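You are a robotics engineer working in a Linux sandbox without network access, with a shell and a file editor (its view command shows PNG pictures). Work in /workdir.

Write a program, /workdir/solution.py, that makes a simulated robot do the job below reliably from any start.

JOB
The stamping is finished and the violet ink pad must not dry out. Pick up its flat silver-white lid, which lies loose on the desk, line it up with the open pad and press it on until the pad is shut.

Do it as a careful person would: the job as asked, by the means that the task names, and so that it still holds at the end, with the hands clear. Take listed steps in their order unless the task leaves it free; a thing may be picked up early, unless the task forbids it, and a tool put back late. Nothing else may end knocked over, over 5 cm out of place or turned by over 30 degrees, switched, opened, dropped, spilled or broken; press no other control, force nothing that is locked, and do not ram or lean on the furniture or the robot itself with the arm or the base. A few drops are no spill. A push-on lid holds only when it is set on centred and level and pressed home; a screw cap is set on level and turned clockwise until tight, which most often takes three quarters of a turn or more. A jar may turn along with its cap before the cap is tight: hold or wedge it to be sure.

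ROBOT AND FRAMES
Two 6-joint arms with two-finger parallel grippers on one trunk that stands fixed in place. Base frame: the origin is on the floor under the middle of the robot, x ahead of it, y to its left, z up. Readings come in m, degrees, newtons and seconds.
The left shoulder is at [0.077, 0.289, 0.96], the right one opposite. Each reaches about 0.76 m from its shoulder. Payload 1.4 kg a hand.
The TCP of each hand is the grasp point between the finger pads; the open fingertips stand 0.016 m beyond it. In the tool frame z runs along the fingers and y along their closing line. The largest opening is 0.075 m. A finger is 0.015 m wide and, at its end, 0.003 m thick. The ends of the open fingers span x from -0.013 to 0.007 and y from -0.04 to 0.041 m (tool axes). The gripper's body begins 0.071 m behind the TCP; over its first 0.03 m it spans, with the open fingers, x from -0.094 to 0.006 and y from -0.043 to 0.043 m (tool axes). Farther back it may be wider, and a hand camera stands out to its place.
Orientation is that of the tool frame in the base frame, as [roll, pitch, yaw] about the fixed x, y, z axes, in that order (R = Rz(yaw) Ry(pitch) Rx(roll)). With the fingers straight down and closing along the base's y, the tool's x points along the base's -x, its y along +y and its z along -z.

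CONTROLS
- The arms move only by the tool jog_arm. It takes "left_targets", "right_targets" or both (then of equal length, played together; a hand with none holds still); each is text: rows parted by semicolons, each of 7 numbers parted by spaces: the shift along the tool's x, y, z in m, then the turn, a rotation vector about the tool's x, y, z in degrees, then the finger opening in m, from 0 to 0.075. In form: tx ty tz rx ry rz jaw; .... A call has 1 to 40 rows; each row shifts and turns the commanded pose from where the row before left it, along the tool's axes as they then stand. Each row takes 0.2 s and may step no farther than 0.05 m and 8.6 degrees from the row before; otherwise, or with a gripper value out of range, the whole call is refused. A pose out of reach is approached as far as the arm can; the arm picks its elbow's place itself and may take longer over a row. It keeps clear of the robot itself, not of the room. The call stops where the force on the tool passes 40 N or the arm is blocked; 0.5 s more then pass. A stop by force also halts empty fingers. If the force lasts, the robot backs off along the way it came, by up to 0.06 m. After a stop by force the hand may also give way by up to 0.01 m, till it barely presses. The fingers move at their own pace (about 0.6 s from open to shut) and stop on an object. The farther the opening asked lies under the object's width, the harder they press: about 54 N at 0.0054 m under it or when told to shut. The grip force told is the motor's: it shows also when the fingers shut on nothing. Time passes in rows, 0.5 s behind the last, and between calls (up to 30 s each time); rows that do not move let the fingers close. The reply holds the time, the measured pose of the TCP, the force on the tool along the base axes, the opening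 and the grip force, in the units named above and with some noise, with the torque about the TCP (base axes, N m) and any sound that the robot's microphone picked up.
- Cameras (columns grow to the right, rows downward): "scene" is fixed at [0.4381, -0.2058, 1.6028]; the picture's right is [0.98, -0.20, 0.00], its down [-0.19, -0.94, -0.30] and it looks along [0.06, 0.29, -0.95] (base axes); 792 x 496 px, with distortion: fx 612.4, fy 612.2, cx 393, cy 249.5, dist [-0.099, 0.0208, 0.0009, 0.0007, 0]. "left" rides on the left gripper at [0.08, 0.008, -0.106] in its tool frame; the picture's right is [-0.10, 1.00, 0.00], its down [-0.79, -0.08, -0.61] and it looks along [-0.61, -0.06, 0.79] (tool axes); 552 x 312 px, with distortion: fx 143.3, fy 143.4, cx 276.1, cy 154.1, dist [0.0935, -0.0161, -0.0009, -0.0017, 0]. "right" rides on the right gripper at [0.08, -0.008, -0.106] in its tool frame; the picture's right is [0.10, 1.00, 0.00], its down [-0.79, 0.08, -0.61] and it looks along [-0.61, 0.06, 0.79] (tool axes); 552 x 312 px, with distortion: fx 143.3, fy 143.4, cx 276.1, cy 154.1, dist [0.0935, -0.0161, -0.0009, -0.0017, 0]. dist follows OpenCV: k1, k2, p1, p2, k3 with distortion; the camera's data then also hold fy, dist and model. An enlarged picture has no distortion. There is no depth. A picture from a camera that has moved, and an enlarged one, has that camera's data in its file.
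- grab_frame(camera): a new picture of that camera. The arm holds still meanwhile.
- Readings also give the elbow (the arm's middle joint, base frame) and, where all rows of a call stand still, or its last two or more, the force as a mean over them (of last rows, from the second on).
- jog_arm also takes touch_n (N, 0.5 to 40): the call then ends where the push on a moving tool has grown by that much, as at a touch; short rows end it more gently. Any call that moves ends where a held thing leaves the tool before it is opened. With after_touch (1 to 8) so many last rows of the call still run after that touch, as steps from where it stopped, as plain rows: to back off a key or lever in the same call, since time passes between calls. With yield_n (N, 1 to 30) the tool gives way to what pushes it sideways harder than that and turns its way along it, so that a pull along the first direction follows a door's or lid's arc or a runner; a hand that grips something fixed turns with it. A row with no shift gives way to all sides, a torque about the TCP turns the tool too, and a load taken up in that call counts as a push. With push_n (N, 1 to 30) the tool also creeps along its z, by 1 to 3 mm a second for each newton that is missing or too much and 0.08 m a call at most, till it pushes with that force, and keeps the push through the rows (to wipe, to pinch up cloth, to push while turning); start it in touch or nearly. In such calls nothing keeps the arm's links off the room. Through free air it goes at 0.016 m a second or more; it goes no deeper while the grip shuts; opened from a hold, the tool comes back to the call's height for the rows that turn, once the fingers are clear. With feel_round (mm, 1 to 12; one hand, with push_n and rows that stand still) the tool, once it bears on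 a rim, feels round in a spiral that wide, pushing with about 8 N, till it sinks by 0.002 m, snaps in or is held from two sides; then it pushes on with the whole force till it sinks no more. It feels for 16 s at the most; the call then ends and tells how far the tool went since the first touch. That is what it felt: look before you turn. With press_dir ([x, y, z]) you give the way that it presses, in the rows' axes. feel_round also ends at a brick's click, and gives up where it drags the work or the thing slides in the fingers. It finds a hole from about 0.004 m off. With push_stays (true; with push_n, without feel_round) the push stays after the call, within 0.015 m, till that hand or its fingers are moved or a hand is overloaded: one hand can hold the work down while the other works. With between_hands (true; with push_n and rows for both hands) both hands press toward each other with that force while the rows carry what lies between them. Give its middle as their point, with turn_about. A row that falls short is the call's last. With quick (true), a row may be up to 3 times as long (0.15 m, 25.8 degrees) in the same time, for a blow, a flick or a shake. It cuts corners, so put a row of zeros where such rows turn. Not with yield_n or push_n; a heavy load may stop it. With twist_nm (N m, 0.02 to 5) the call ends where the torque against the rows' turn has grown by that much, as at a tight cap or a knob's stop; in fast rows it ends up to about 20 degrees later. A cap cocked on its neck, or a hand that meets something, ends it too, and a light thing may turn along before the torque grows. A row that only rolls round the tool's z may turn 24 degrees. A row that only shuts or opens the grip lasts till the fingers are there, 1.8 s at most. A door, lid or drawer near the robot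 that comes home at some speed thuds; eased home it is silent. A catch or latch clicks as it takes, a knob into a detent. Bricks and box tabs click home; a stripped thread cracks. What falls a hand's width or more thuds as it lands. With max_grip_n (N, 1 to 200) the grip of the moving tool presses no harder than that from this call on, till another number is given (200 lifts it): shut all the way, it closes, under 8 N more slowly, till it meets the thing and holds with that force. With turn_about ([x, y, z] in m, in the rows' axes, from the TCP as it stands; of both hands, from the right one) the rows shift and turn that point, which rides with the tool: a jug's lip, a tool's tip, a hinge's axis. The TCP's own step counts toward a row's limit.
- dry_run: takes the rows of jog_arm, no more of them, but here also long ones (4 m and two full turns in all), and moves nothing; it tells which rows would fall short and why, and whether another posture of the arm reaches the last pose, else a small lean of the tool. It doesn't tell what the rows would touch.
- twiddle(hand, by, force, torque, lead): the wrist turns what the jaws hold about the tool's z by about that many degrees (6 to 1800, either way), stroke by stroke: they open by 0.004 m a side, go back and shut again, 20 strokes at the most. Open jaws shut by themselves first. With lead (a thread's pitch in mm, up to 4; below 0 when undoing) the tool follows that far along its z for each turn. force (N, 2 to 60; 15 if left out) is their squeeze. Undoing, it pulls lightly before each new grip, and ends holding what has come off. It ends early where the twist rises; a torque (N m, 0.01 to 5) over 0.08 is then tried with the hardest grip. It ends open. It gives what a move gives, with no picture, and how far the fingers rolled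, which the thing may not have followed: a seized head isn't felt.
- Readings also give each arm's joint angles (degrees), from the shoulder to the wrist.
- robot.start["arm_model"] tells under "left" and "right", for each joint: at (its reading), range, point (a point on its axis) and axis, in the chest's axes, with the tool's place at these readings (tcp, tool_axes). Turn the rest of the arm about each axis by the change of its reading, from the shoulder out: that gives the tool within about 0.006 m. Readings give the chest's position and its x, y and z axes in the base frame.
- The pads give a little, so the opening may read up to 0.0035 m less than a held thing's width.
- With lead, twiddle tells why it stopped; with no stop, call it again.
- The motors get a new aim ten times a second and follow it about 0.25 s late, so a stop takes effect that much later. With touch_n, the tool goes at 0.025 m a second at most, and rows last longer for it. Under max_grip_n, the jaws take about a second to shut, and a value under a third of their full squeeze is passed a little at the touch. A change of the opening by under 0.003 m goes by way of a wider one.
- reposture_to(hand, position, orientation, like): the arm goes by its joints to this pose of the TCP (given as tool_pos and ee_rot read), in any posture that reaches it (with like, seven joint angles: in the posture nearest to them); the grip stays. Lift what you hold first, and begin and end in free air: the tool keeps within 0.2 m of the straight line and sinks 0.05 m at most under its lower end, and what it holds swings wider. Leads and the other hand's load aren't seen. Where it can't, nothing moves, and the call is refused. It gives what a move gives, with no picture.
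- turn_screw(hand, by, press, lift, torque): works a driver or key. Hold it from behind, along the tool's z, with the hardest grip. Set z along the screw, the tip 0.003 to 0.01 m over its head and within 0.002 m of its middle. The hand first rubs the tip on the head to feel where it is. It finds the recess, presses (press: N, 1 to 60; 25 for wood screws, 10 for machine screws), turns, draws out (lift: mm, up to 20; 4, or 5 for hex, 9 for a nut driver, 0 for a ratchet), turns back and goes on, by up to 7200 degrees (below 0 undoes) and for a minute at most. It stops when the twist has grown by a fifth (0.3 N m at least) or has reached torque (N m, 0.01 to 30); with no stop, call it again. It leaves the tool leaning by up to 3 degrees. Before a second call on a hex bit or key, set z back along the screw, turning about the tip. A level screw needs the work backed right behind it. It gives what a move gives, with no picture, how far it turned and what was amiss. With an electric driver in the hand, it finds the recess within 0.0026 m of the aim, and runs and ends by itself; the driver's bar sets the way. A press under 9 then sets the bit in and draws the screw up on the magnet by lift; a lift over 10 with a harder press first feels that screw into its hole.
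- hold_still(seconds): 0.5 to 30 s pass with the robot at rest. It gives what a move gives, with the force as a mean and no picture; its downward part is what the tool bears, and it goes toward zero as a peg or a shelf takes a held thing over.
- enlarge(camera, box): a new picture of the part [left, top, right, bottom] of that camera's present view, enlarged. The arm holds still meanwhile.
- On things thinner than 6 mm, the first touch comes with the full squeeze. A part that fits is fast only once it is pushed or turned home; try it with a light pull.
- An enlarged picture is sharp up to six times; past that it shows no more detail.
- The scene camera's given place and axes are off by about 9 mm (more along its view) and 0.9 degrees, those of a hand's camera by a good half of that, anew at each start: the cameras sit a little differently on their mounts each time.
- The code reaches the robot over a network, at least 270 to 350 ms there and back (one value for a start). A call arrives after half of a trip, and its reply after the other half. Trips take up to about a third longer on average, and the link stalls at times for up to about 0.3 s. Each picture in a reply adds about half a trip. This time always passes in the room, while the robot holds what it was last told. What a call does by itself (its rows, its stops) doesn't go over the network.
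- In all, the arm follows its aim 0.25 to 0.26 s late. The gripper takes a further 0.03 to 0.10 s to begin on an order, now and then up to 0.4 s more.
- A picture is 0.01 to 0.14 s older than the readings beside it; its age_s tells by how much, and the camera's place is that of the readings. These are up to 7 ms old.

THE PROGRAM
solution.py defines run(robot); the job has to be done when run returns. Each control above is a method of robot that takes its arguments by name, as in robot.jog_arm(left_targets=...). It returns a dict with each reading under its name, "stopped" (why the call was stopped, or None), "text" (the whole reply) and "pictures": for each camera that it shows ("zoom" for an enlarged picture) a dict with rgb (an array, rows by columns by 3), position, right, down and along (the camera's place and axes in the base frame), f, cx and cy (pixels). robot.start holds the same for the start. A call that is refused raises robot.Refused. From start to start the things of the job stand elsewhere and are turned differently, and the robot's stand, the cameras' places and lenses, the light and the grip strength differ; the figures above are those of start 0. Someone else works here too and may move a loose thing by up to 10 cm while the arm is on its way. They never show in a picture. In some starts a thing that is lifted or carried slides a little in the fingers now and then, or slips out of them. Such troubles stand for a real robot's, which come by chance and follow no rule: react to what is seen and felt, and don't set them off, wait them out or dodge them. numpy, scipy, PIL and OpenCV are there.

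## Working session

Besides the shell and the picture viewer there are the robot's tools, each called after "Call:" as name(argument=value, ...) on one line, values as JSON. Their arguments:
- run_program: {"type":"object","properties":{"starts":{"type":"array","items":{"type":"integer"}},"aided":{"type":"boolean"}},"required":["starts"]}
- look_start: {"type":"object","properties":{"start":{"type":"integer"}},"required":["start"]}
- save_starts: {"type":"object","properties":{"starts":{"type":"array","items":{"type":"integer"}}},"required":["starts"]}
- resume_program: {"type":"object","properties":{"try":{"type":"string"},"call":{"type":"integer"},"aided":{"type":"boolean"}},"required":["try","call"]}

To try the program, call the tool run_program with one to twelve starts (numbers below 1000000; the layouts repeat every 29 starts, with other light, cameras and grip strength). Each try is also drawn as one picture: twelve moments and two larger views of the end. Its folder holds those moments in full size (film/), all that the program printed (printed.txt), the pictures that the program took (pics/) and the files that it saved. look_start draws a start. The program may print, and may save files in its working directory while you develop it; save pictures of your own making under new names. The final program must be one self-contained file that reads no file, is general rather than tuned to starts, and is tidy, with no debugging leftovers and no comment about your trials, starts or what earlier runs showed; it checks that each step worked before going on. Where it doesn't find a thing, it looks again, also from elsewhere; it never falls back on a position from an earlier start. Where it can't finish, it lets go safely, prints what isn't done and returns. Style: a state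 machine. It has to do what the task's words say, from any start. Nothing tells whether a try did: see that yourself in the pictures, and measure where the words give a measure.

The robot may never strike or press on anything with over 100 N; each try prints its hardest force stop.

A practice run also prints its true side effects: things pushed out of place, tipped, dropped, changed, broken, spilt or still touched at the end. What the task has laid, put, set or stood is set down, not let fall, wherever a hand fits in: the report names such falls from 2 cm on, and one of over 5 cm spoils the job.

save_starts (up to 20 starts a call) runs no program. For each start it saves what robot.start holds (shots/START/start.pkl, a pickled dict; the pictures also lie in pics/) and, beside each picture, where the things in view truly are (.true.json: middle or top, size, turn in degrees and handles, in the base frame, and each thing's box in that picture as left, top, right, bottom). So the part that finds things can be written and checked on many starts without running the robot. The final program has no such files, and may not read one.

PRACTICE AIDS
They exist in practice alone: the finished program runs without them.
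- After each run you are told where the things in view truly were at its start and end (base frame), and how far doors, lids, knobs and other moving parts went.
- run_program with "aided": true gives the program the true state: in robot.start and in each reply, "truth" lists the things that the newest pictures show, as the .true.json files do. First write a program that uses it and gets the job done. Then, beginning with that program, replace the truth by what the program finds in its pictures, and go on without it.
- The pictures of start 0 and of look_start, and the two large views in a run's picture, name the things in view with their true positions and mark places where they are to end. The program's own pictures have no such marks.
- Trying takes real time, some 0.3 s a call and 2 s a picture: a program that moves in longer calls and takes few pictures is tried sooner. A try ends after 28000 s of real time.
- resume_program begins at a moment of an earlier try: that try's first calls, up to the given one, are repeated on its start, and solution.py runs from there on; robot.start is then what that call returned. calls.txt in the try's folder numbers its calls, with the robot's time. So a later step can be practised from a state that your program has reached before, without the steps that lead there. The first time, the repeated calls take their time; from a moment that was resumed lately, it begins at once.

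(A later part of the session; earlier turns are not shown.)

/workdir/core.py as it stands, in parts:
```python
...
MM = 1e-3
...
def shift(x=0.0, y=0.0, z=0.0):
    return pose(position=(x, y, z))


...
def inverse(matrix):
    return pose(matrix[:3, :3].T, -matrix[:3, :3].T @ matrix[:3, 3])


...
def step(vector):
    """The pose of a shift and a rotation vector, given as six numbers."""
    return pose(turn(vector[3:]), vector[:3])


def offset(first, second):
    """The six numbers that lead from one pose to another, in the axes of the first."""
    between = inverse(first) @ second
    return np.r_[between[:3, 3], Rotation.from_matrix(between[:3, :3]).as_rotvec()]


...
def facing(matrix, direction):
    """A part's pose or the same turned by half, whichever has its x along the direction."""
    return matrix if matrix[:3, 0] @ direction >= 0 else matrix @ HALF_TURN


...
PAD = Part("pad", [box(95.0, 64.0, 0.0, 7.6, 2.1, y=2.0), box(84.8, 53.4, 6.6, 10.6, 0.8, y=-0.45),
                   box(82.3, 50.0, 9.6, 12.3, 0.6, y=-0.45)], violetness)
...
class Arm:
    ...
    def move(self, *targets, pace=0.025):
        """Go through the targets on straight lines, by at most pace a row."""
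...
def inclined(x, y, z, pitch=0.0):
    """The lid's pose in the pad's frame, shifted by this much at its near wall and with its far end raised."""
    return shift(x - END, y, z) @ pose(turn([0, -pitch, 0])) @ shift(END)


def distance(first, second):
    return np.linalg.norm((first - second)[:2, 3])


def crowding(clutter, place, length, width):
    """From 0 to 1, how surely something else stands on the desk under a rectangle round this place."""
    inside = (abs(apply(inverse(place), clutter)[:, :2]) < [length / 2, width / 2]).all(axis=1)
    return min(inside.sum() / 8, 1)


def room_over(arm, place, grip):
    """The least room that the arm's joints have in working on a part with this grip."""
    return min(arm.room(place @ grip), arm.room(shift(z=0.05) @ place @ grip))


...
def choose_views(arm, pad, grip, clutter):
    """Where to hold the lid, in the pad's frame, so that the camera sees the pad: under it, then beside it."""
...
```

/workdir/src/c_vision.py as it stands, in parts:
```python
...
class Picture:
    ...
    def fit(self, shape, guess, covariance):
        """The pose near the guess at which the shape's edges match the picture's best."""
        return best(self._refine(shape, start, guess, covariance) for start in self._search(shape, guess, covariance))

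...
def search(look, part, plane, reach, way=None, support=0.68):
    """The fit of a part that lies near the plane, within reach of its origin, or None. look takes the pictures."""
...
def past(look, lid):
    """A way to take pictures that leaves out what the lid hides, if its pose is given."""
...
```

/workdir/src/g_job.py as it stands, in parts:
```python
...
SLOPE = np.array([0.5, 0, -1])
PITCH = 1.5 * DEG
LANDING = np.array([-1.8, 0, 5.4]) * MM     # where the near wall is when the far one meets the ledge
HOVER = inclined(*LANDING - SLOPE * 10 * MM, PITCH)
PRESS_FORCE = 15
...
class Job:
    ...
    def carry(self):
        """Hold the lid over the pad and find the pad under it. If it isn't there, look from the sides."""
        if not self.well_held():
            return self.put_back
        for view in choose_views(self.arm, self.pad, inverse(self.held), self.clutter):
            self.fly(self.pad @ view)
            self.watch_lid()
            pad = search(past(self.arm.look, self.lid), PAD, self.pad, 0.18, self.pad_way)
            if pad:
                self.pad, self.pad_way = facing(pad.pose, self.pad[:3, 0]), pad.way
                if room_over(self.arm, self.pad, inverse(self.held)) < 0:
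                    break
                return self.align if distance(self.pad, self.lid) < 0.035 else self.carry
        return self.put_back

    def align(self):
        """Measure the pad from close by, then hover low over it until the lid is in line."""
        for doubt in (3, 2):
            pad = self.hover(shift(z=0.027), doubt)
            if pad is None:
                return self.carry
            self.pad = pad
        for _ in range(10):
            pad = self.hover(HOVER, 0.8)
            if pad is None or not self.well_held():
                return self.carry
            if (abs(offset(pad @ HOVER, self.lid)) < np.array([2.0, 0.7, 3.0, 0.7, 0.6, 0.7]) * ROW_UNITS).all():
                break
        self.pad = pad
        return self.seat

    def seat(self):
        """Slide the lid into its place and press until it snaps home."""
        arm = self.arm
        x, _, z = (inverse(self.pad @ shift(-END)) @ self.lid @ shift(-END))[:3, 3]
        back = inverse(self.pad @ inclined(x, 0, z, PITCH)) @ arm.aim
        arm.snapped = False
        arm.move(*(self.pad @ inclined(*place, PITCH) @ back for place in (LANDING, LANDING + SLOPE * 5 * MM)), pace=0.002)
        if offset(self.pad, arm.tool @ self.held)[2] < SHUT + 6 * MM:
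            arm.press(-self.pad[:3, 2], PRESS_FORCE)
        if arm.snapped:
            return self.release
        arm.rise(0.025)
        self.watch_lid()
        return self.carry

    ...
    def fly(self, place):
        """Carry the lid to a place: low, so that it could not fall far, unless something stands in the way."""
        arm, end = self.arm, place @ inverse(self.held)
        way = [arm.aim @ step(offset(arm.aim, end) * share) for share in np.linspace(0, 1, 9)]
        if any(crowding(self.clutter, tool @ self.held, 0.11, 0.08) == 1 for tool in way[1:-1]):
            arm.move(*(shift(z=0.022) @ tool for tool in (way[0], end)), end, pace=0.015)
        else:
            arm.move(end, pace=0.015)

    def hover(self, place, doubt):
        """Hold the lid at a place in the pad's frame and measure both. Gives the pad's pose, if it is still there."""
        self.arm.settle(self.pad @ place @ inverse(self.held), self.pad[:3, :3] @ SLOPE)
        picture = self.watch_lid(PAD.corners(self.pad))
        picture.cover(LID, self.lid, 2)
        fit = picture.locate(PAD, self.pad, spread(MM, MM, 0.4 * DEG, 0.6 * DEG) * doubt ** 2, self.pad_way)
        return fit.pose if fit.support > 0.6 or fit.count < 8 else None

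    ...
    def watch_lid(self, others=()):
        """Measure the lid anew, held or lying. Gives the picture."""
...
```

```bash
cd /workdir && cat src/a_geometry.py src/b_shapes.py src/e_arm.py src/f_plan.py
```

```text
"""Shut the violet ink pad: pick up its lid, line it up by camera, set it on and press it home.

The scene camera finds both parts roughly. All fine work is steered by the working hand's own
camera, which measures fingers, lid and pad against each other, so that the errors of the arm's
readings drop out. Lengths are in m and angles in radians unless a name says otherwise.
"""
from collections import Counter, namedtuple
from copy import copy
from itertools import product

import cv2
import numpy as np
from scipy.spatial.transform import Rotation

MM = 1e-3
DEG = np.pi / 180


# ---------------------------------------------------------------- poses (4 x 4 matrices)

def pose(rotation=np.eye(3), position=(0, 0, 0)):
    matrix = np.eye(4)
    matrix[:3, :3], matrix[:3, 3] = rotation, position
    return matrix


def turn(vector):
    return Rotation.from_rotvec(vector).as_matrix()


def shift(x=0.0, y=0.0, z=0.0):
    return pose(position=(x, y, z))


def level(position, heading):
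    return pose(turn([0, 0, heading]), position)


def inverse(matrix):
    return pose(matrix[:3, :3].T, -matrix[:3, :3].T @ matrix[:3, 3])


def apply(matrix, points):
    return np.asarray(points) @ matrix[:3, :3].T + matrix[:3, 3]


def step(vector):
    """The pose of a shift and a rotation vector, given as six numbers."""
    return pose(turn(vector[3:]), vector[:3])


def offset(first, second):
    """The six numbers that lead from one pose to another, in the axes of the first."""
    between = inverse(first) @ second
    return np.r_[between[:3, 3], Rotation.from_matrix(between[:3, :3]).as_rotvec()]


def heading_of(matrix):
    return np.arctan2(matrix[1, 0], matrix[0, 0])


def unit(vectors):
    return vectors / (np.linalg.norm(vectors, axis=-1, keepdims=True) + 1e-12)


def wrap(angle):
    return (angle + np.pi) % (2 * np.pi) - np.pi


HALF_TURN = level((0, 0, 0), np.pi)


def facing(matrix, direction):
    """A part's pose or the same turned by half, whichever has its x along the direction."""
    return matrix if matrix[:3, 0] @ direction >= 0 else matrix @ HALF_TURN


# ---------------------------------------------------------------- shapes
# A part's frame has x along its length and z up, and lies on its underside: for the lid under
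# the middle of its plate, for the pad under the middle of its tray, which is off the base's.

Box = namedtuple("Box", "middle half radius")
CORNERS = np.array([(x, y, z) for x in (-1, 1) for y in (-1, 1) for z in (-1, 1)])


def box(length, width, bottom, top, radius=0.0, x=0.0, y=0.0):
    """A box with rounded edges, given in mm."""
    return Box(np.array([x, y, (bottom + top) / 2]) * MM,
               np.array([length, width, top - bottom]) / 2 * MM, radius * MM)


class Part:
    """A rigid thing made of boxes, and the colour by which its top is known. A flat one shows only its outline."""

    def __init__(self, name, boxes, colour, flat=False):
        self.name, self.boxes, self.colour, self.flat = name, boxes, colour, flat

    def hulls(self):
        return [b.middle + CORNERS * b.half for b in self.boxes]

    def corners(self, place):
        return apply(place, np.concatenate(self.hulls()))

    def edges(self, eye):
        """Points on the edges that show from the eye, the edges' directions and weights."""
        found = [self._edge(b, axis, np.roll([0, first, second], axis), eye)
                 for b in self.boxes for axis in range(3) for first in (-1, 1) for second in (-1, 1)]
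        return [np.concatenate(column) for column in zip(*found)]

    def _edge(self, own, axis, side, eye):
        along = np.eye(3)[axis]
        reach = own.half[axis] - own.radius - 0.8 * MM
        count = int(np.clip(reach / MM, 0, 24)) if axis < 2 else int(max(reach, 0) / (0.6 * MM))
        points = own.middle + side * (own.half - own.radius) + np.outer(np.linspace(-reach, reach, count), along)
        faces = ((eye - points) * side > 0).sum(axis=1)
        grazing = np.cross(along, eye - points)
        grazing *= np.sign(grazing @ side)[:, None]
        points = points + own.radius * unit(np.where((faces == 2)[:, None], side, grazing))
        shown = faces == 1 if axis == 2 or self.flat else faces > 0
        for other in self.boxes:
            if other is not own:
                half = other.half - 0.3 * other.radius + 0.02 * MM
                hits = (other.middle + np.array([-half, half]) - points[:, None]) / (eye - points)[:, None]
                enter, leave = hits.min(axis=1).max(axis=1), hits.max(axis=1).min(axis=1)
                shown &= (enter > leave) | (leave < 0) & (not self.flat)
        weights = np.where((faces == 2) & (own.radius > 0), 0.4, 1.0)
        return points[shown], np.tile(along, (shown.sum(), 1)), weights[shown]


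def paleness(rgb):
    return np.log(rgb[..., 1:].min(axis=-1) + 12) - 0.7 * np.log(rgb[..., 0] + 12)


def violetness(rgb):
    return np.log((rgb[..., 2] + 12) / (rgb[..., 1] + 12))


TOP = 12 * MM
LID = Part("lid", [box(95.1, 60.0, 11.8, 12.0), box(94.4, 59.4, 4.5, 11.8),
                   box(2.0, 54.0, 0.2, 11.6, x=48.5, y=1.0), box(2.0, 54.0, 0.2, 11.6, x=-48.5, y=1.0)], paleness)
PAD = Part("pad", [box(95.0, 64.0, 0.0, 7.6, 2.1, y=2.0), box(84.8, 53.4, 6.6, 10.6, 0.8, y=-0.45),
                   box(82.3, 50.0, 9.6, 12.3, 0.6, y=-0.45)], violetness)
PAD_OUTLINE = Part("outline", PAD.boxes, violetness, flat=True)


class Fingers:
    """Both fingers at an opening, in the tool frame, by the outline that the hand camera sees."""

    OUTLINE = np.array([(-28.7, 0, -15), (-4.4, 0, 16), (7, 0, 16), (7, 2.6, 16), (7, 7.45, -10), (7, 13.9, -25)]) * MM

    def __init__(self, opening):
        self.outlines = [(self.OUTLINE + [0, opening / 2, 0]) * [1, side, 1] for side in (-1, 1)]

    def hulls(self):
        return [hull for a, b, c, d, e, f in self.outlines
                for hull in (np.array([a, b, c, d, e]), np.array([a, e, e + 3.5 * (f - e), b + 2.5 * (a - b)]))]

    def edges(self, eye):
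        points, directions = [], []
        for outline in self.outlines:
            for first, second in zip(outline[:4], outline[1:5]):
                count = int(np.clip(np.linalg.norm(second - first) / (0.6 * MM), 5, 20))
                points.append(first + np.outer(np.linspace(0.12, 0.88, count), second - first))
                directions.append(np.tile(unit(second - first), (count, 1)))
        points = np.concatenate(points)
        return points, np.concatenate(directions), np.ones(len(points))


# ---------------------------------------------------------------- arm

WIDE = 0.075
DOWN = np.array([0, 0, -1.0])
TIP = shift(7 * MM, 0, 16 * MM)
ROW_UNITS = np.array([MM, MM, MM, DEG, DEG, DEG])
SLACK = np.array([1.2, 0, 0, 0, 1.5, 1.2]) * DEG     # more than that of the joints which a descent leaves at rest
PLAY = 4 * MM       # about how far friction lets the hand stand above or below its aim
STIFFNESS = np.array([80, 80, 80, 10, 10, 10])    # of the joints, in N m per radian


def leaning(tilt, along=0.0, height=0.0):
    """The tool's pose with its fingers leaning toward x and their lowest corner at this place."""
    return pose(turn([0, np.pi - tilt, 0]), (along, 0, height)) @ inverse(TIP)


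class Upset(Exception):
    """A move was stopped, or the lid is no longer where the hand had it."""


class Arm:
    """An arm with its hand and camera. It keeps track of the aim, which the soft joints trail."""

    def __init__(self, robot, side):
        self.robot, self.side = robot, side
        self.linkage, self.camera = Linkage(robot.start, side), Camera(robot, side)
        self.snapped = self.calibrated = False
        self._read(robot.start)
        self.aim, self.opening = self.tool, WIDE
        self.trail, self.sense = np.zeros(6), -np.ones(6)
        self.mount = inverse(self.tool) @ self.camera.lens.pose

    def _read(self, reply):
        rotation = Rotation.from_euler("xyz", reply[self.side + "_ee_rot"], degrees=True)
        self.tool = pose(rotation.as_matrix(), reply[self.side + "_tool_pos"])
        self.gap, self.squeeze = reply[self.side + "_finger_gap"], reply[self.side + "_grip_force"]
        self.force = np.array(reply[self.side + "_force"])
        self.snapped |= "snap" in str(reply.get("heard"))

    def angles(self, tool):
        return self.linkage.angles_for(tool)[0]

    def room(self, tool):
        return self.linkage.angles_for(tool)[1]

    def follow(self, aims, **options):
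        """Lead the aim through these poses, a row each. What a row loses by rounding goes into the next."""
        for first in range(0, len(aims), 40):
            aim, rows = self.aim, []
            for target in aims[first:first + 40]:
                row = np.round(offset(aim, target) / ROW_UNITS, 1)
                aim = aim @ step(row * ROW_UNITS)
                rows.append(" ".join(f"{value:.4f}" for value in (*row[:3] * MM, *row[3:], self.opening)))
            reply = self.robot.jog_arm(**{self.side + "_targets": ";".join(rows)}, **options)
            self._read(reply)
            self.aim = self.tool if reply["stopped"] else aim
            if reply["stopped"]:
                raise Upset(reply["stopped"])

    def move(self, *targets, pace=0.025):
        """Go through the targets on straight lines, by at most pace a row."""
        aims = [self.aim]
        for target in targets:
            start, way = aims[-1], offset(aims[-1], target)
            count = int(max(np.linalg.norm(way[:3]) / pace, np.linalg.norm(way[3:]) / (6 * DEG))) + 1
            aims += [start @ step(way * (i + 1) / count) for i in range(count)]
        self.follow(aims[1:])

    def swing(self, target):
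        """Go to the target by turning all joints evenly."""
        start, end = self.angles(self.aim), self.angles(target)
        for count in range(1, 200):
            aims = [self.linkage.pose_at(angles) for angles in np.linspace(start, end, count + 1)]
            ways = np.array([offset(a, b) for a, b in zip(aims, aims[1:])])
            if np.linalg.norm(ways[:, :3], axis=1).max() < 0.03 and np.linalg.norm(ways[:, 3:], axis=1).max() < 6 * DEG:
                break
        self.move(*aims[1:], pace=0.04)

    def settle(self, target, slope=DOWN):
        """Come down a slope on the target with the slack of all joints taken up, and learn how far they trail."""
        angles, above = self.angles(target), self.angles(shift(*slope * -0.024) @ target)
        reverse = (SLACK * self.sense * (angles - above) < -SLACK * 0.15 * DEG)
        self.sense, self.trail = np.where(reverse, -self.sense, self.sense), np.where(reverse, -self.trail, self.trail)
        aside, halfway = above - self.sense * SLACK, (above + angles) / 2
        way = [above, aside, *np.linspace(aside, halfway, 4), *np.linspace(halfway, angles, 5)[1:]]
        self.move(*(self.linkage.pose_at(stage + self.trail) for stage in way))
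        self.trail = np.clip(self.trail + 0.6 * (angles - self.angles(self.tool)), -2 * DEG, 2 * DEG)

    def press(self, direction, force):
        """Push with what the fingers hold, and ease off again.

        Each joint's aim leads by its share of the force, so that the push has no sideways part.
        """
        angles = self.angles(self.aim)
        points, axes, _ = self.linkage.chain(angles)
        lead = np.cross(axes, (self.tool @ TIP)[:3, 3] - points) @ direction / STIFFNESS
        ramp = np.linspace(0, force, 8)
        self.move(*(self.linkage.pose_at(angles + lead * newtons) for newtons in (*ramp[1:], force, *ramp[::-1])))

    def rise(self, height):
        """Go straight up by about this much."""
        self.move(shift(z=self.tool[2, 3] - self.aim[2, 3] + height + 2 * PLAY) @ self.aim, pace=0.008)

    def set_fingers(self, opening, **options):
        """Open or shut the fingers after a descent. The aim eases up meanwhile, or the hand would sink on."""
        self.opening = opening
        self.follow([shift(z=PLAY) @ self.aim] * 3, **options)

    def look(self, points=None, border=12):
        """A picture from the hand's camera, without the fingers, enlarged round the points if some are given."""
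        picture = self._picture(points, border)
        picture.cover(Fingers(self.gap), self.tool, 5)
        return picture

    def _picture(self, points, border):
        mount = self.mount @ self.camera.correction
        self.camera.lens.pose = self.tool @ mount
        picture = self.camera.look(points, border)
        self.tool = picture.pose @ inverse(mount)
        return picture

    def calibrate(self):
        """Find from the open fingers' outline where the camera truly sits."""
        fingers = Fingers(self.gap)
        picture = self._picture(apply(self.tool, np.concatenate(fingers.outlines)), 20)
        fit = picture.fit(fingers, self.tool, spread(5 * MM, 5 * MM, 0.5 * DEG, 0.5 * DEG))
        if fit.support > 0.6:
            self.camera.correction, self.calibrated = inverse(fit.pose @ self.mount) @ picture.pose, True


# ---------------------------------------------------------------- planning

Plan = namedtuple("Plan", "arm grip lid pad")
GRIP_HEIGHT = 7.5 * MM      # lower fingertips would land on the pad's ledge
END = 47.5 * MM     # from the middle of the lid to the inside of its end walls
SHUT = 4.5 * MM     # how far the shut lid's frame lies above the pad's


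def inclined(x, y, z, pitch=0.0):
    """The lid's pose in the pad's frame, shifted by this much at its near wall and with its far end raised."""
    return shift(x - END, y, z) @ pose(turn([0, -pitch, 0])) @ shift(END)


def distance(first, second):
    return np.linalg.norm((first - second)[:2, 3])


def crowding(clutter, place, length, width):
    """From 0 to 1, how surely something else stands on the desk under a rectangle round this place."""
    inside = (abs(apply(inverse(place), clutter)[:, :2]) < [length / 2, width / 2]).all(axis=1)
    return min(inside.sum() / 8, 1)


def room_over(arm, place, grip):
    """The least room that the arm's joints have in working on a part with this grip."""
    return min(arm.room(place @ grip), arm.room(shift(z=0.05) @ place @ grip))


def worth(arm, place, grip, clutter):
    """How well a grip suits a place, by the joints' room and by keeping a low camera off the clutter."""
    room, camera = room_over(arm, place, grip), (grip @ arm.mount)[:3, 3]
    risk = crowding(clutter, place @ pose(position=camera), 0.1, 0.1) * max(0.1 - camera[2], 0)
    return min(room, 28 * DEG) - 12 * risk if room > 8 * DEG else -np.inf


def choose_plan(arms, lid, pad, clutter):
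    """The best arm and grip, and the lid's and the pad's pose as that hand faces them; None if out of reach.

    Leaning fingers reach farther and let the camera see under the lid, but they bring the camera down.
    """
    chosen, best_score = None, -np.inf
    for arm, tilt, along in product(arms, np.arange(15, 45, 3) * DEG, (-5 * MM, -18 * MM, -30 * MM)):
        grip = leaning(tilt, along, GRIP_HEIGHT)
        for start, end in product((lid, lid @ HALF_TURN), (pad, pad @ HALF_TURN)):
            score = (min(worth(arm, place, grip, clutter) for place in (start, end)) + 5 * along
                     - 0.4 * abs(tilt - 30 * DEG) - 0.02 * abs(wrap(heading_of(end) - heading_of(start))))
            if score > best_score:
                chosen, best_score = Plan(arm, grip, start, end), score
    return chosen


def choose_views(arm, pad, grip, clutter):
    """Where to hold the lid, in the pad's frame, so that the camera sees the pad: under it, then beside it."""
    def cost(view):
        return (crowding(clutter, pad @ view, 0.13, 0.11) + 8 * max(15 * DEG - arm.room(pad @ view @ grip), 0)
                - 4 * view[0, 3])

    groups = [[shift(x, 0, 0.042) for x in (0.012, 0)]]
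    groups += [[shift(x, y, 0.046) for x in (0, -0.03, -0.06)] for y in (-0.08, 0.08)]
    above, *beside = (min(group, key=cost) for group in groups)
    return [view for view in (above, *sorted(beside, key=cost)) if arm.room(pad @ view @ grip) > 0]
```

```bash
cd /workdir && cat src/c_vision.py src/d_kinematics.py; cat devlib.py; cat build.py
```

```text
# ---------------------------------------------------------------- vision

Fit = namedtuple("Fit", "pose support count score way", defaults=[None])


def best(fits):
    return max(fits, key=lambda fit: fit.score)


def spread(sideways, height, tilt, yaw):
    """The covariance of a part's pose, in its own axes."""
    return np.diag(np.square([sideways, sideways, height, tilt, tilt, yaw]))


class Picture:
    """A picture with its camera's pose in the base frame. It finds parts by their colour and edges."""

    def __init__(self, data, correction=np.eye(4)):
        axes = Rotation.from_matrix(np.c_[data["right"], data["down"], data["along"]]).as_matrix()
        self.pose = pose(axes, data["position"]) @ correction
        self.focal = np.array([data["f"], data.get("fy", data["f"])])
        self.centre = np.array([data["cx"], data["cy"]])
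        self.distortion = data.get("dist")
        self.rgb = cv2.GaussianBlur(np.asarray(data["rgb"], np.float32), (0, 0), 0.8)
        self.free = np.ones(self.rgb.shape[:2], np.float32)

    def project(self, points):
        local = apply(inverse(self.pose), points)
        flat = np.clip(local[..., :2] / np.maximum(local[..., 2:], MM), -2, 2)
        if self.distortion is not None:
            k1, k2, p1, p2 = self.distortion[:4]
            radius = np.square(flat).sum(axis=-1, keepdims=True)
            flat = (flat * (1 + k1 * radius + k2 * radius ** 2 + 2 * (flat @ [p2, p1])[..., None])
                    + radius * np.array([p2, p1]))
        return self.centre + self.focal * flat

    @staticmethod
    def sample(image, pixels):
        grid = pixels.astype(np.float32).reshape(len(pixels), -1, 2)
        values = cv2.remap(image, grid, None, cv2.INTER_LINEAR, borderMode=cv2.BORDER_CONSTANT)
        return values.reshape(pixels.shape[:-1] + image.shape[2:])

    def cover(self, shape, place, margin):
        """Leave what the shape hides, and a margin in pixels, out of all later searches."""
        for hull in shape.hulls():
            outline = cv2.convexHull(np.round(self.project(apply(place, hull))).astype(np.int32))
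            cv2.fillConvexPoly(self.free, outline, 0.0)
            cv2.polylines(self.free, [outline], True, 0.0, 2 * margin + 1)

    def candidates(self, part, plane, reach, count=3):
        """Poses on a plane, within reach of its origin, where a patch of the part's size and colour lies."""
        cell = 2 * MM
        ticks = np.arange(-reach, reach, cell)
        pixels = self.project(apply(plane, np.stack(np.meshgrid(ticks, ticks, [TOP], indexing="ij"), -1)[:, :, 0]))
        seen = self.sample(self.free, pixels)
        colour = part.colour(self.sample(self.rgb, pixels)) * seen
        x, y = np.meshgrid(*2 * [np.arange(-34, 35) * cell], indexing="ij")
        headings = np.arange(-90, 90, 6) * DEG
        scores = []
        for heading in headings:
            u, v = x * np.cos(heading) + y * np.sin(heading), y * np.cos(heading) - x * np.sin(heading)
            lengthwise, crosswise = abs(u) < 43 * MM, abs(v) < 26 * MM
            zones = [lengthwise & crosswise]
            zones += [crosswise & (abs(s * u - 54 * MM) < 5 * MM) for s in (-1, 1)]
            zones += [lengthwise & (abs(s * v - 37 * MM) < 5 * MM) for s in (-1, 1)]
            kernels = [(zone / zone.sum()).astype(np.float32) for zone in zones]
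            shares = np.array([cv2.filter2D(seen, -1, k, borderType=cv2.BORDER_CONSTANT) for k in kernels])
            means = np.array([cv2.filter2D(colour, -1, k, borderType=cv2.BORDER_CONSTANT) for k in kernels])
            means /= np.maximum(shares, 0.01)
            contrast = np.where(shares[1:] > 0.12, means[0] - means[1:], 0.1)
            scores.append((shares[0] > 0.15) * (np.tanh(contrast / 0.6).mean(axis=0) + 0.5 * contrast.min(axis=0)))
        peak, which = np.max(scores, axis=0), np.argmax(scores, axis=0)
        found = []
        while len(found) < count and peak.max() > 0.25:
            i, j = np.unravel_index(peak.argmax(), peak.shape)
            found.append(plane @ level((ticks[i], ticks[j], 0), headings[which[i, j]]))
            peak[np.hypot(*np.meshgrid(ticks - ticks[i], ticks - ticks[j], indexing="ij")) < 0.04] = 0
        return found

    def violet(self, place):
        """Whether most of what shows of a part's top at this place is violet."""
        pixels = self.project(apply(place, list(product(np.arange(-40, 41, 4) * MM, np.arange(-24, 25, 4) * MM, [TOP]))))
        seen = self.sample(self.free, pixels)
        return (violetness(self.sample(self.rgb, pixels)) > 0.35) @ seen > 0.6 * seen.sum()

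    def clutter(self, plane, reach):
        """Places on the desk where something else than bare wood shows, by its sharp edges."""
        ticks = np.arange(-reach, reach, 2 * MM)
        places = apply(plane, np.stack(np.meshgrid(ticks, ticks, [0.02], indexing="ij"), -1)[:, :, 0])
        pixels = self.project(places)
        shade = np.log(self.sample(self.rgb, pixels) + 12)
        sharp = cv2.morphologyEx(shade, cv2.MORPH_GRADIENT, np.ones((3, 3))).max(axis=2) > 0.26
        dark = np.uint8(shade[..., 0] < np.percentile(shade[..., 0], 70) - 0.9)
        off_desk = cv2.dilate(cv2.erode(dark, np.ones((9, 9))), np.ones((19, 19))) > 0
        return places[sharp & ~off_desk & (self.sample(self.free, pixels) > 0.99)][::4]

    def fit(self, shape, guess, covariance):
        """The pose near the guess at which the shape's edges match the picture's best."""
        return best(self._refine(shape, start, guess, covariance) for start in self._search(shape, guess, covariance))

    def locate(self, part, guess, covariance, way=None):
        """Fit a part whose own x points this way, or either way. Gives the fit faced as the guess is."""
        fits = []
        for turned in (np.eye(4), HALF_TURN):
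            if way is None or (guess @ turned)[:3, 0] @ way >= 0:
                axes = np.kron(np.eye(2), turned[:3, :3])
                near = guess @ turned, axes.T @ covariance @ axes
                fits.append(self._fit_pad(*near) if part is PAD else self.fit(part, *near))
        fit = best(fits)
        return fit._replace(pose=facing(fit.pose, guess[:3, 0]), way=fit.pose[:3, 0])

    def _fit_pad(self, guess, covariance):
        """The pad's parallel edges are easily mixed up. So fit its violet outline first, then try some distances."""
        tinted = copy(self)
        tinted.rgb = cv2.merge(3 * [200 * np.clip(violetness(self.rgb), -0.05, 0.35) + 20])
        outline = tinted.fit(PAD_OUTLINE, guess, covariance)
        points, pixels, *_ = self._edges(PAD_OUTLINE, outline.pose)
        ray = unit(self.sample(self.free, pixels) @ (apply(outline.pose, points) - self.pose[:3, 3]))
        fit = best(self._refine(PAD, shift(*ray * d * MM) @ outline.pose, guess, covariance) for d in (-2, 0, 2, 4))
        return Fit(fit.pose, (outline.support + fit.support) / 2, outline.count, outline.score + fit.score)

    def _edges(self, shape, place):
        """The shape's edge points: own coordinates, pixels, normals, weights, and motion along the normals."""
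        points, directions, weights = shape.edges(apply(inverse(place), self.pose[:3, 3]))
        pixels = self.project(apply(place, points))
        tangents = unit(self.project(apply(place, points + 0.1 * MM * directions)) - pixels)
        normals = tangents[:, ::-1] * [-1, 1]
        moved = np.array([self.project(apply(place @ step(1e-5 * axis), points)) for axis in np.eye(6)])
        return points, pixels, normals, weights, ((moved - pixels) * normals).sum(axis=-1).T / 1e-5

    def _responses(self):
        """How surely an edge lies at each pixel, for eight directions of its normal."""
        smooth = cv2.GaussianBlur(self.rgb, (0, 0), 1.0)
        across, down = (cv2.Sobel(smooth, -1, dx, 1 - dx) / 8 for dx in (1, 0))
        brightness = cv2.blur(smooth.mean(axis=2), (7, 7)) + 25
        slopes = [np.linalg.norm(across * np.cos(a) + down * np.sin(a), axis=2) / brightness
                  for a in np.arange(8) * np.pi / 8]
        steepest = np.max(slopes, axis=0) + 1e-6
        return [((s / steepest) ** 6 * s ** 2 / (s ** 2 + 0.04 ** 2) * self.free).astype(np.float32) for s in slopes]

    def _search(self, shape, guess, covariance, count=4):
        """A few good starting poses, from a random search that narrows down step by step."""
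        points, _, normals, weights, motion = (column[::2] for column in self._edges(shape, guess))
        sectors = np.round(np.arctan2(normals[:, 1], normals[:, 0]) / (np.pi / 8)).astype(int) % 8
        prior, stiffness = np.linalg.inv(covariance), motion.T @ motion / len(motion)
        responses, random = self._responses(), np.random.default_rng(0)
        tries = random.multivariate_normal(np.zeros(6), covariance, 5000)
        tries[0] = 0
        for blur in (8, 4, 2):
            moved = points @ turn(tries[:, 3:]).transpose(0, 2, 1) + tries[:, None, :3]
            pixels = self.project(apply(guess, moved))
            scores = -0.002 * np.einsum("ni,ij,nj->n", tries, prior, tries)
            for sector in np.unique(sectors):
                wide = cv2.dilate(responses[sector], np.ones((blur + 1, blur + 1), np.uint8))
                wide = cv2.GaussianBlur(wide, (0, 0), blur / 2) + 0.3 * (1 - self.free)
                chosen = sectors == sector
                scores += self.sample(wide, pixels[:, chosen]) @ weights[chosen] / weights.sum()
            leaders = tries[np.argsort(-scores)[:100]]
            jitter = np.linalg.inv(stiffness / (0.35 * blur) ** 2 + 2 * prior)
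            tries = np.r_[leaders, np.repeat(leaders, 30, axis=0) + random.multivariate_normal(np.zeros(6), jitter, 3000)]
        starts = []
        for leader in leaders:
            if len(starts) < count and all((leader - s) @ stiffness @ (leader - s) > 4 for s in starts):
                starts.append(leader)
        return [guess @ step(s) for s in starts]

    def _nearest_edges(self, pixels, normals, reach):
        """For each point the distance along its normal to the likeliest edge, its sureness, and whether it shows."""
        distances = np.arange(-2 * reach - 1, 2 * reach + 1.01, 0.25)
        grid = (pixels[:, None, None] + distances[:, None, None] * normals[:, None, None]
                + np.arange(-4, 5)[:, None] * (normals[:, ::-1] * [1, -1])[:, None, None])
        shown = self.sample(self.free, grid).min(axis=(1, 2)) > 0.99
        profiles = self.sample(self.rgb, grid).mean(axis=2)
        slopes = np.linalg.norm(profiles[:, 6:] - profiles[:, :-6], axis=2) / 1.5
        slopes /= profiles.mean(axis=(1, 2))[:, None] + 25
        sure = slopes ** 2 / (slopes ** 2 + 0.04 ** 2)
        peaks = (slopes[:, 1:-1] >= slopes[:, :-2]) & (slopes[:, 1:-1] > slopes[:, 2:])
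        sure, distances = sure[:, 1:-1] * peaks, distances[4:-4]
        chosen = (sure * np.exp(-0.5 * (distances / reach) ** 2)).argmax(axis=1)
        return distances[chosen], sure[np.arange(len(chosen)), chosen] * shown, shown

    def _refine(self, shape, place, guess, covariance):
        """Pull the shape's edges onto the picture's."""
        prior = np.linalg.inv(covariance)
        for reach in (3.0, 2.0, 1.5, 1.0):
            _, pixels, normals, weights, motion = self._edges(shape, place)
            distances, sure, shown = self._nearest_edges(pixels, normals, reach)
            strayed, change = offset(guess, place), np.zeros(6)
            for _ in range(6):
                misses = distances - motion @ change
                trust = 0.3 * weights * sure / (1 + (misses / (0.6 * reach)) ** 2) ** 2
                change = np.linalg.solve((motion.T * trust) @ motion + prior,
                                         (motion.T * trust) @ distances - prior @ strayed)
            place = place @ step(change)
        matched = weights @ (sure * np.exp(-0.5 * (misses / 0.9) ** 2))
        total = weights @ shown
        strayed = offset(guess, place)
        return Fit(place, matched / max(total, 1.0), total, matched - 0.3 * total - 0.3 * strayed @ prior @ strayed)


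class Camera:
    """One of the robot's cameras. Its lens is an earlier picture, which tells where things will show."""

    def __init__(self, robot, name):
        self.robot, self.name = robot, name
        self.lens, self.correction = Picture(robot.start["pictures"][name]), np.eye(4)

    def look(self, points=None, border=12):
        """A new picture, enlarged round the points if some are given."""
        if points is None:
            return Picture(self.robot.grab_frame(camera=self.name)["pictures"][self.name], self.correction)
        pixels, size = self.lens.project(points), np.array(self.lens.free.shape[::-1])
        low = np.clip(pixels.min(axis=0) - border, 0, size - 40)
        high = np.clip(pixels.max(axis=0) + border, low + 40, size)
        reply = self.robot.enlarge(camera=self.name, box=[int(value) for value in (*low, *high)])
        return Picture(reply["pictures"]["zoom"], self.correction)


def search(look, part, plane, reach, way=None, support=0.68):
    """The fit of a part that lies near the plane, within reach of its origin, or None. look takes the pictures."""
    def doubt(guess, sideways, yaw):
        depth = np.r_[unit(apply(inverse(guess), whole.pose[:3, 3])) * 12 * MM, 0, 0, 0]
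        return spread(sideways, 2 * MM, 2 * DEG, yaw) + np.outer(depth, depth)

    whole = look()
    rough = [whole.locate(part, guess, doubt(guess, 10 * MM, 4 * DEG), way)
             for guess in [plane, *whole.candidates(part, plane, reach)]]
    rough = [fit for fit in rough if whole.violet(fit.pose) == (part is PAD)]
    for guess, *_ in sorted(rough, key=lambda fit: -fit.score)[:3]:
        fit = look(part.corners(guess)).locate(part, guess, doubt(guess, 3 * MM, 3 * DEG), way)
        if fit.support > support and fit.count > 25:
            return fit
    return None


def past(look, lid):
    """A way to take pictures that leaves out what the lid hides, if its pose is given."""
    def covered(points=None):
        picture = look(points)
        if lid is not None:
            picture.cover(LID, lid, 3)
        return picture
    return covered


# ---------------------------------------------------------------- kinematics

JOINTS = [0, 1, 3, 4, 5, 6]


def rotation_about(point, axis, angle):
    rotation = turn(axis * angle)
    return pose(rotation, point - rotation @ point)


class Linkage:
    """One arm's joints: a turntable, three parallel hinges, and a wrist whose last two axes cross."""

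    def __init__(self, start, side):
        model = start["arm_model"][side]
        chest = pose(np.transpose(start["chest axes"]), start["chest position"])
        self.limits = np.radians(model["range"])[JOINTS]
        self.zero = np.radians(model["at"])[JOINTS]
        self.points = apply(chest, np.array(model["point"])[JOINTS])
        self.axes = unit(np.array(model["axis"])[JOINTS] @ chest[:3, :3].T)
        tool = chest @ pose(np.transpose(model["tool_axes"]), model["tcp"])
        self.tool = pose(Rotation.from_matrix(tool[:3, :3]).as_matrix(), tool[:3, 3])
        square = np.radians([0, 0, 90, 0, 90, 0])
        self.points, self.axes, self.tool = self.chain(square)
        self.zero = square
        self.wrist = self.points[5] + self.axes[5] * ((self.points[4] - self.points[5]) @ self.axes[5])

    def chain(self, angles):
        """The joints' points and axes and the tool's pose at these angles."""
        moved, points, axes = np.eye(4), [], []
        for point, axis, change in zip(self.points, self.axes, angles - self.zero):
            points.append(apply(moved, point))
            axes.append(moved[:3, :3] @ axis)
            moved = moved @ rotation_about(point, axis, change)
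        return np.array(points), np.array(axes), moved @ self.tool

    def pose_at(self, angles):
        return self.chain(angles)[2]

    def angles_for(self, tool):
        """The elbow-up joint angles for a tool pose, and their least room to a limit (below 0: out of reach)."""
        moved = tool @ inverse(self.tool)
        wrist = apply(moved, self.wrist) - self.points[0]
        bearing = np.arctan2(wrist[1], wrist[0])
        pitch, yaw, roll = Rotation.from_matrix(turn([0, 0, -bearing]) @ moved[:3, :3]).as_euler("YZX")
        shoulder, elbow, hinge, cross = (complex(p[2], p[0]) for p in np.r_[self.points[1:4], [self.wrist]] - self.points[0])
        upper, fore = elbow - shoulder, hinge - elbow
        span = complex(wrist[2], np.hypot(wrist[0], wrist[1])) - (cross - hinge) * np.exp(1j * pitch) - shoulder
        cosine = (abs(span) ** 2 - abs(upper) ** 2 - abs(fore) ** 2) / (2 * abs(upper) * abs(fore))
        bend = np.arccos(np.clip(cosine, -1, 1))
        second = bend - np.angle(fore / upper)
        first = np.angle(span / (upper + fore * np.exp(1j * second)))
        signs = np.sign(self.axes[range(6), [2, 1, 1, 1, 2, 0]])
        angles = self.zero + signs * np.array([bearing, first, second, wrap(pitch - first - second), yaw, roll])
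        straightness = bend if cosine < 1 else 1 - cosine
        return angles, min((angles - self.limits[:, 0]).min(), (self.limits[:, 1] - angles).min(), straightness - 12 * DEG)


# ======== dev ========
import pickle,time,sys
np.set_printoptions(precision=1,suppress=True,linewidth=200)
def six(T): return np.r_[T[:3,3]*1e3,Rotation.from_matrix(T[:3,:3]).as_euler('xyz',degrees=True)].round(1)
def sixd(v): return np.r_[v[:3]*1e3,np.degrees(v[3:])].round(1)
def fm(v): return '['+' '.join('%.1f'%x for x in v)+']'
def draw(pic,items,s=1.5,txt='',flip=True):
    im=(255*np.clip(pic.rgb[:,:,::-1]/max(150,np.percentile(pic.rgb,99)),0,1)**0.5).astype(np.uint8)
    im[cv2.morphologyEx(pic.free,cv2.MORPH_GRADIENT,np.ones((2,2)))>0]=(0,160,0)
    im=cv2.resize(im,None,fx=s,fy=s,interpolation=cv2.INTER_CUBIC)
    for sh,T,*col in items:
        for u in pic._edges(sh,T)[1]:
            if abs(u).max()<3000: cv2.circle(im,tuple(np.round((u*s+(s-1)/2)*16).astype(int).tolist()),18,col[0] if col else (0,0,255),-1,cv2.LINE_AA,4)
    if flip: im=im[::-1,::-1].copy()
    cv2.putText(im,txt,(5,50),0,0.8,(0,255,255),2)
    return im
class D: n=0;job=None;state='';truth=None;log=[];out=open('log.txt','w',buffering=1);time=0;states=[];pic=None;items=[]
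def say(*a): print(*a,file=D.out)
def tr():
    return ' '.join('%s(%d %d %d y%d t%d)'%(t['name'][:3],*np.round(np.array(t['centre'])*1e3),t['yaw']+90,t['tilt']) for t in (D.truth or []) if 'violet' in t['name'])
_locate=Picture.locate
def _llocate(self,shape,guess,*a,**k):
    f=_locate(self,shape,guess,*a,**k)
    if self.distortion is not None: return f
    if D.pic is not self: D.n+=1;D.pic=self;D.items=[]
    D.items.append((shape,facing(f.pose,f.way),(0,255,255) if shape is PAD else (0,0,255)))
    cv2.imwrite('d%03d.jpg'%D.n,draw(self,D.items,txt='%d %s'%(D.n,D.state)),[1,80])
    j=D.job;x=''
    if shape is LID and j.grip is not None: x='tip '+fm(six(inverse(f.pose)@j.arm.tool@TIP)[[0,1,2,4]])
    if shape is PAD and j.held is not None: x='WALL '+fm(sixd(offset(f.pose@shift(-END),j.lid@shift(-END))))+' T'+fm(rel()[0])
    say('  ',D.n,shape.name,fm(six(f.pose)),'s%.2f n%d'%(f.support,f.count),x,tr() if j.held is None else '')
    return f
Picture.locate=_llocate
_cal=Arm.calibrate
def _lcal(self):
    _cal(self);say('   CAL',self.calibrated,fm(six(self.camera.correction)))
Arm.calibrate=_lcal
class Spy:
    def __init__(s,r): s.r=r;s.start=r.start;s.Refused=r.Refused
    def __getattr__(s,k):
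        def call(**kw):
            try: o=getattr(s.r,k)(**kw)
            except s.r.Refused as e: say('   REFUSED',k,e);print('REFUSED',e);raise
            if o.get('truth'): D.truth=o['truth']
            D.time=o.get('time',D.time)
            if o.get('heard'): say('   HEARD',k,o['heard']);D.states.append('<%s>'%o['heard'])
            if o.get('stopped'): say('   STOPPED',o['stopped']);D.states.append('<stop:%s>'%o['stopped'][:60])
            return o
        return call
def _wrap(name):
    f=getattr(Job,name)
    def g(self):
        D.state=name;say(name.upper(),'t=%.0f'%D.time);D.states.append(name)
        try: r=f(self)
        except Upset as e: say('   UPSET',e);D.states.append('<%s>'%str(e)[:30]);raise
        if name=='plan' and self.grip is not None:
            t='%s tilt %.0f along %.0f head %.0f'%(self.arm.side,six(self.grip@TIP)[4],six(self.grip@TIP)[0],heading_of(self.pad)/DEG);say('   PLAN',t);D.states.append('(%s)'%t)
        return r
    g.__name__=name;setattr(Job,name,g)
for _n in 'survey plan fetch approach grasp carry align seat release press inspect put_back recover withdraw'.split():
    if hasattr(Job,_n): _wrap(_n)
def rel():
    T={t['name']:t for t in D.truth or []}
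    try: p=T['violet ink pad'];q=T['lid of the violet ink pad']
    except KeyError: return np.full(4,np.nan),np.full(2,np.nan)
    h=np.radians(p['yaw']+90);P=facing(level(p['centre'],h)@shift(y=-0.0023),D.job.pad[:3,0])
    return np.r_[apply(inverse(P),q['centre'])*1e3,q['tilt']],np.array(p['centre'][:2])*1e3
D.row=[]
def note(t):
    j=D.job;r,p=rel()
    D.row.append(t+fm(sixd(offset(j.pad,j.arm.tool@j.held))[[0,1,2,3,4,5] if t=='hov' else [0,1,2,4]])+' T'+fm(r)+' F%.0f p%.0f'%(j.arm.force[2],np.linalg.norm(p-D.p0)))
_press=Arm.press
def _lpress(self,*a):
    note('down');_press(self,*a);note('SNAP' if self.snapped else 'fail')
Arm.press=_lpress
_seat=Job.seat
def seat(self):
    D.p0=rel()[1];D.row=['tip%.1f'%six(inverse(self.held)@TIP)[2]];note('hov')
    try: return _seat(self)
    finally: say('TRIAL',' | '.join(D.row))
Job.seat=seat
def run(robot):
    D.job=Job(Spy(robot))
    try: D.job.run()
    finally: print(' '.join(D.states).replace('carry align seat','CAS').replace('approach grasp','AG').replace('survey plan','SP'),'t=%.0f'%D.time)
import glob,sys
src=''.join(open(f).read() for f in sorted(glob.glob('src/*.py')))
open('core.py','w').write(src)
extra=''.join(open(f).read() for f in sys.argv[1:])
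open('solution.py','w').write(src+extra)
```

```bash
cd /workdir && python3 - <<'E'
p='src/g_job.py'
s=open(p).read()
old=s[s.index("        for view in choose_views(self.arm"):s.index("    def align(self):")]
new='''        views = choose_views(self.arm, self.pad, inverse(self.held), self.clutter)
        for view in views:
            self.fly(self.pad @ view)
            self.watch_lid()
            pad = search(past(self.arm.look, self.lid), PAD, self.pad, 0.18, self.pad_way)
            if pad:
                moved = distance(pad.pose, self.pad) > 0.03
                self.pad, self.pad_way = facing(pad.pose, self.pad[:3, 0]), pad.way
                if room_over(self.arm, self.pad, inverse(self.held)) < 0:
                    break
                if moved:
                    return self.carry
                self.fly(self.pad @ views[0])
                return self.align
        return self.put_back

'''
s=s.replace(old,new)
s=s.replace('''        arm.move(*(self.pad @ inclined(*place, PITCH) @ back for place in (LANDING, LANDING + SLOPE * 5 * MM)), pace=0.002)
''','''        way = inclined(*LANDING, PITCH), inclined(*SEAT, PITCH), inclined(*SEAT, -PITCH)
        arm.move(*(self.pad @ place @ back for place in way), pace=0.002)
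''')
s=s.replace('''HOVER = inclined''','''SEAT = LANDING + SLOPE * 5 * MM
HOVER = inclined''')
s=s.replace('''        way = [arm.aim @ step(offset(arm.aim, end) * share) for share in np.linspace(0, 1, 9)]
        if any(crowding(self.clutter, tool @ self.held, 0.11, 0.08) == 1 for tool in way[1:-1]):
            arm.move(*(shift(z=0.022) @ tool for tool in (way[0], end)), end, pace=0.015)
        else:
            arm.move(end, pace=0.015)
''','''        start = shift(z=max(end[2, 3] - arm.aim[2, 3], 0)) @ arm.aim
        way = [start @ step(offset(start, end) * share) for share in np.linspace(0, 1, 9)]
        if any(crowding(self.clutter, tool @ self.held, 0.11, 0.08) == 1 for tool in way[1:-1]):
            arm.move(*(shift(z=0.022) @ tool for tool in (start, end)), end, pace=0.015)
        else:
            arm.move(start, end, pace=0.015)
''')
s=s.replace("fit.support > 0.6 or fit.count < 8","fit.support > 0.35 or fit.count < 8")
open(p,'w').write(s)
E
python3 build.py devlib.py && python3 -c "import solution" && rm -f log.txt; ls runs | tail -3
```

```text
017_start39
017_start4
017_start8
```

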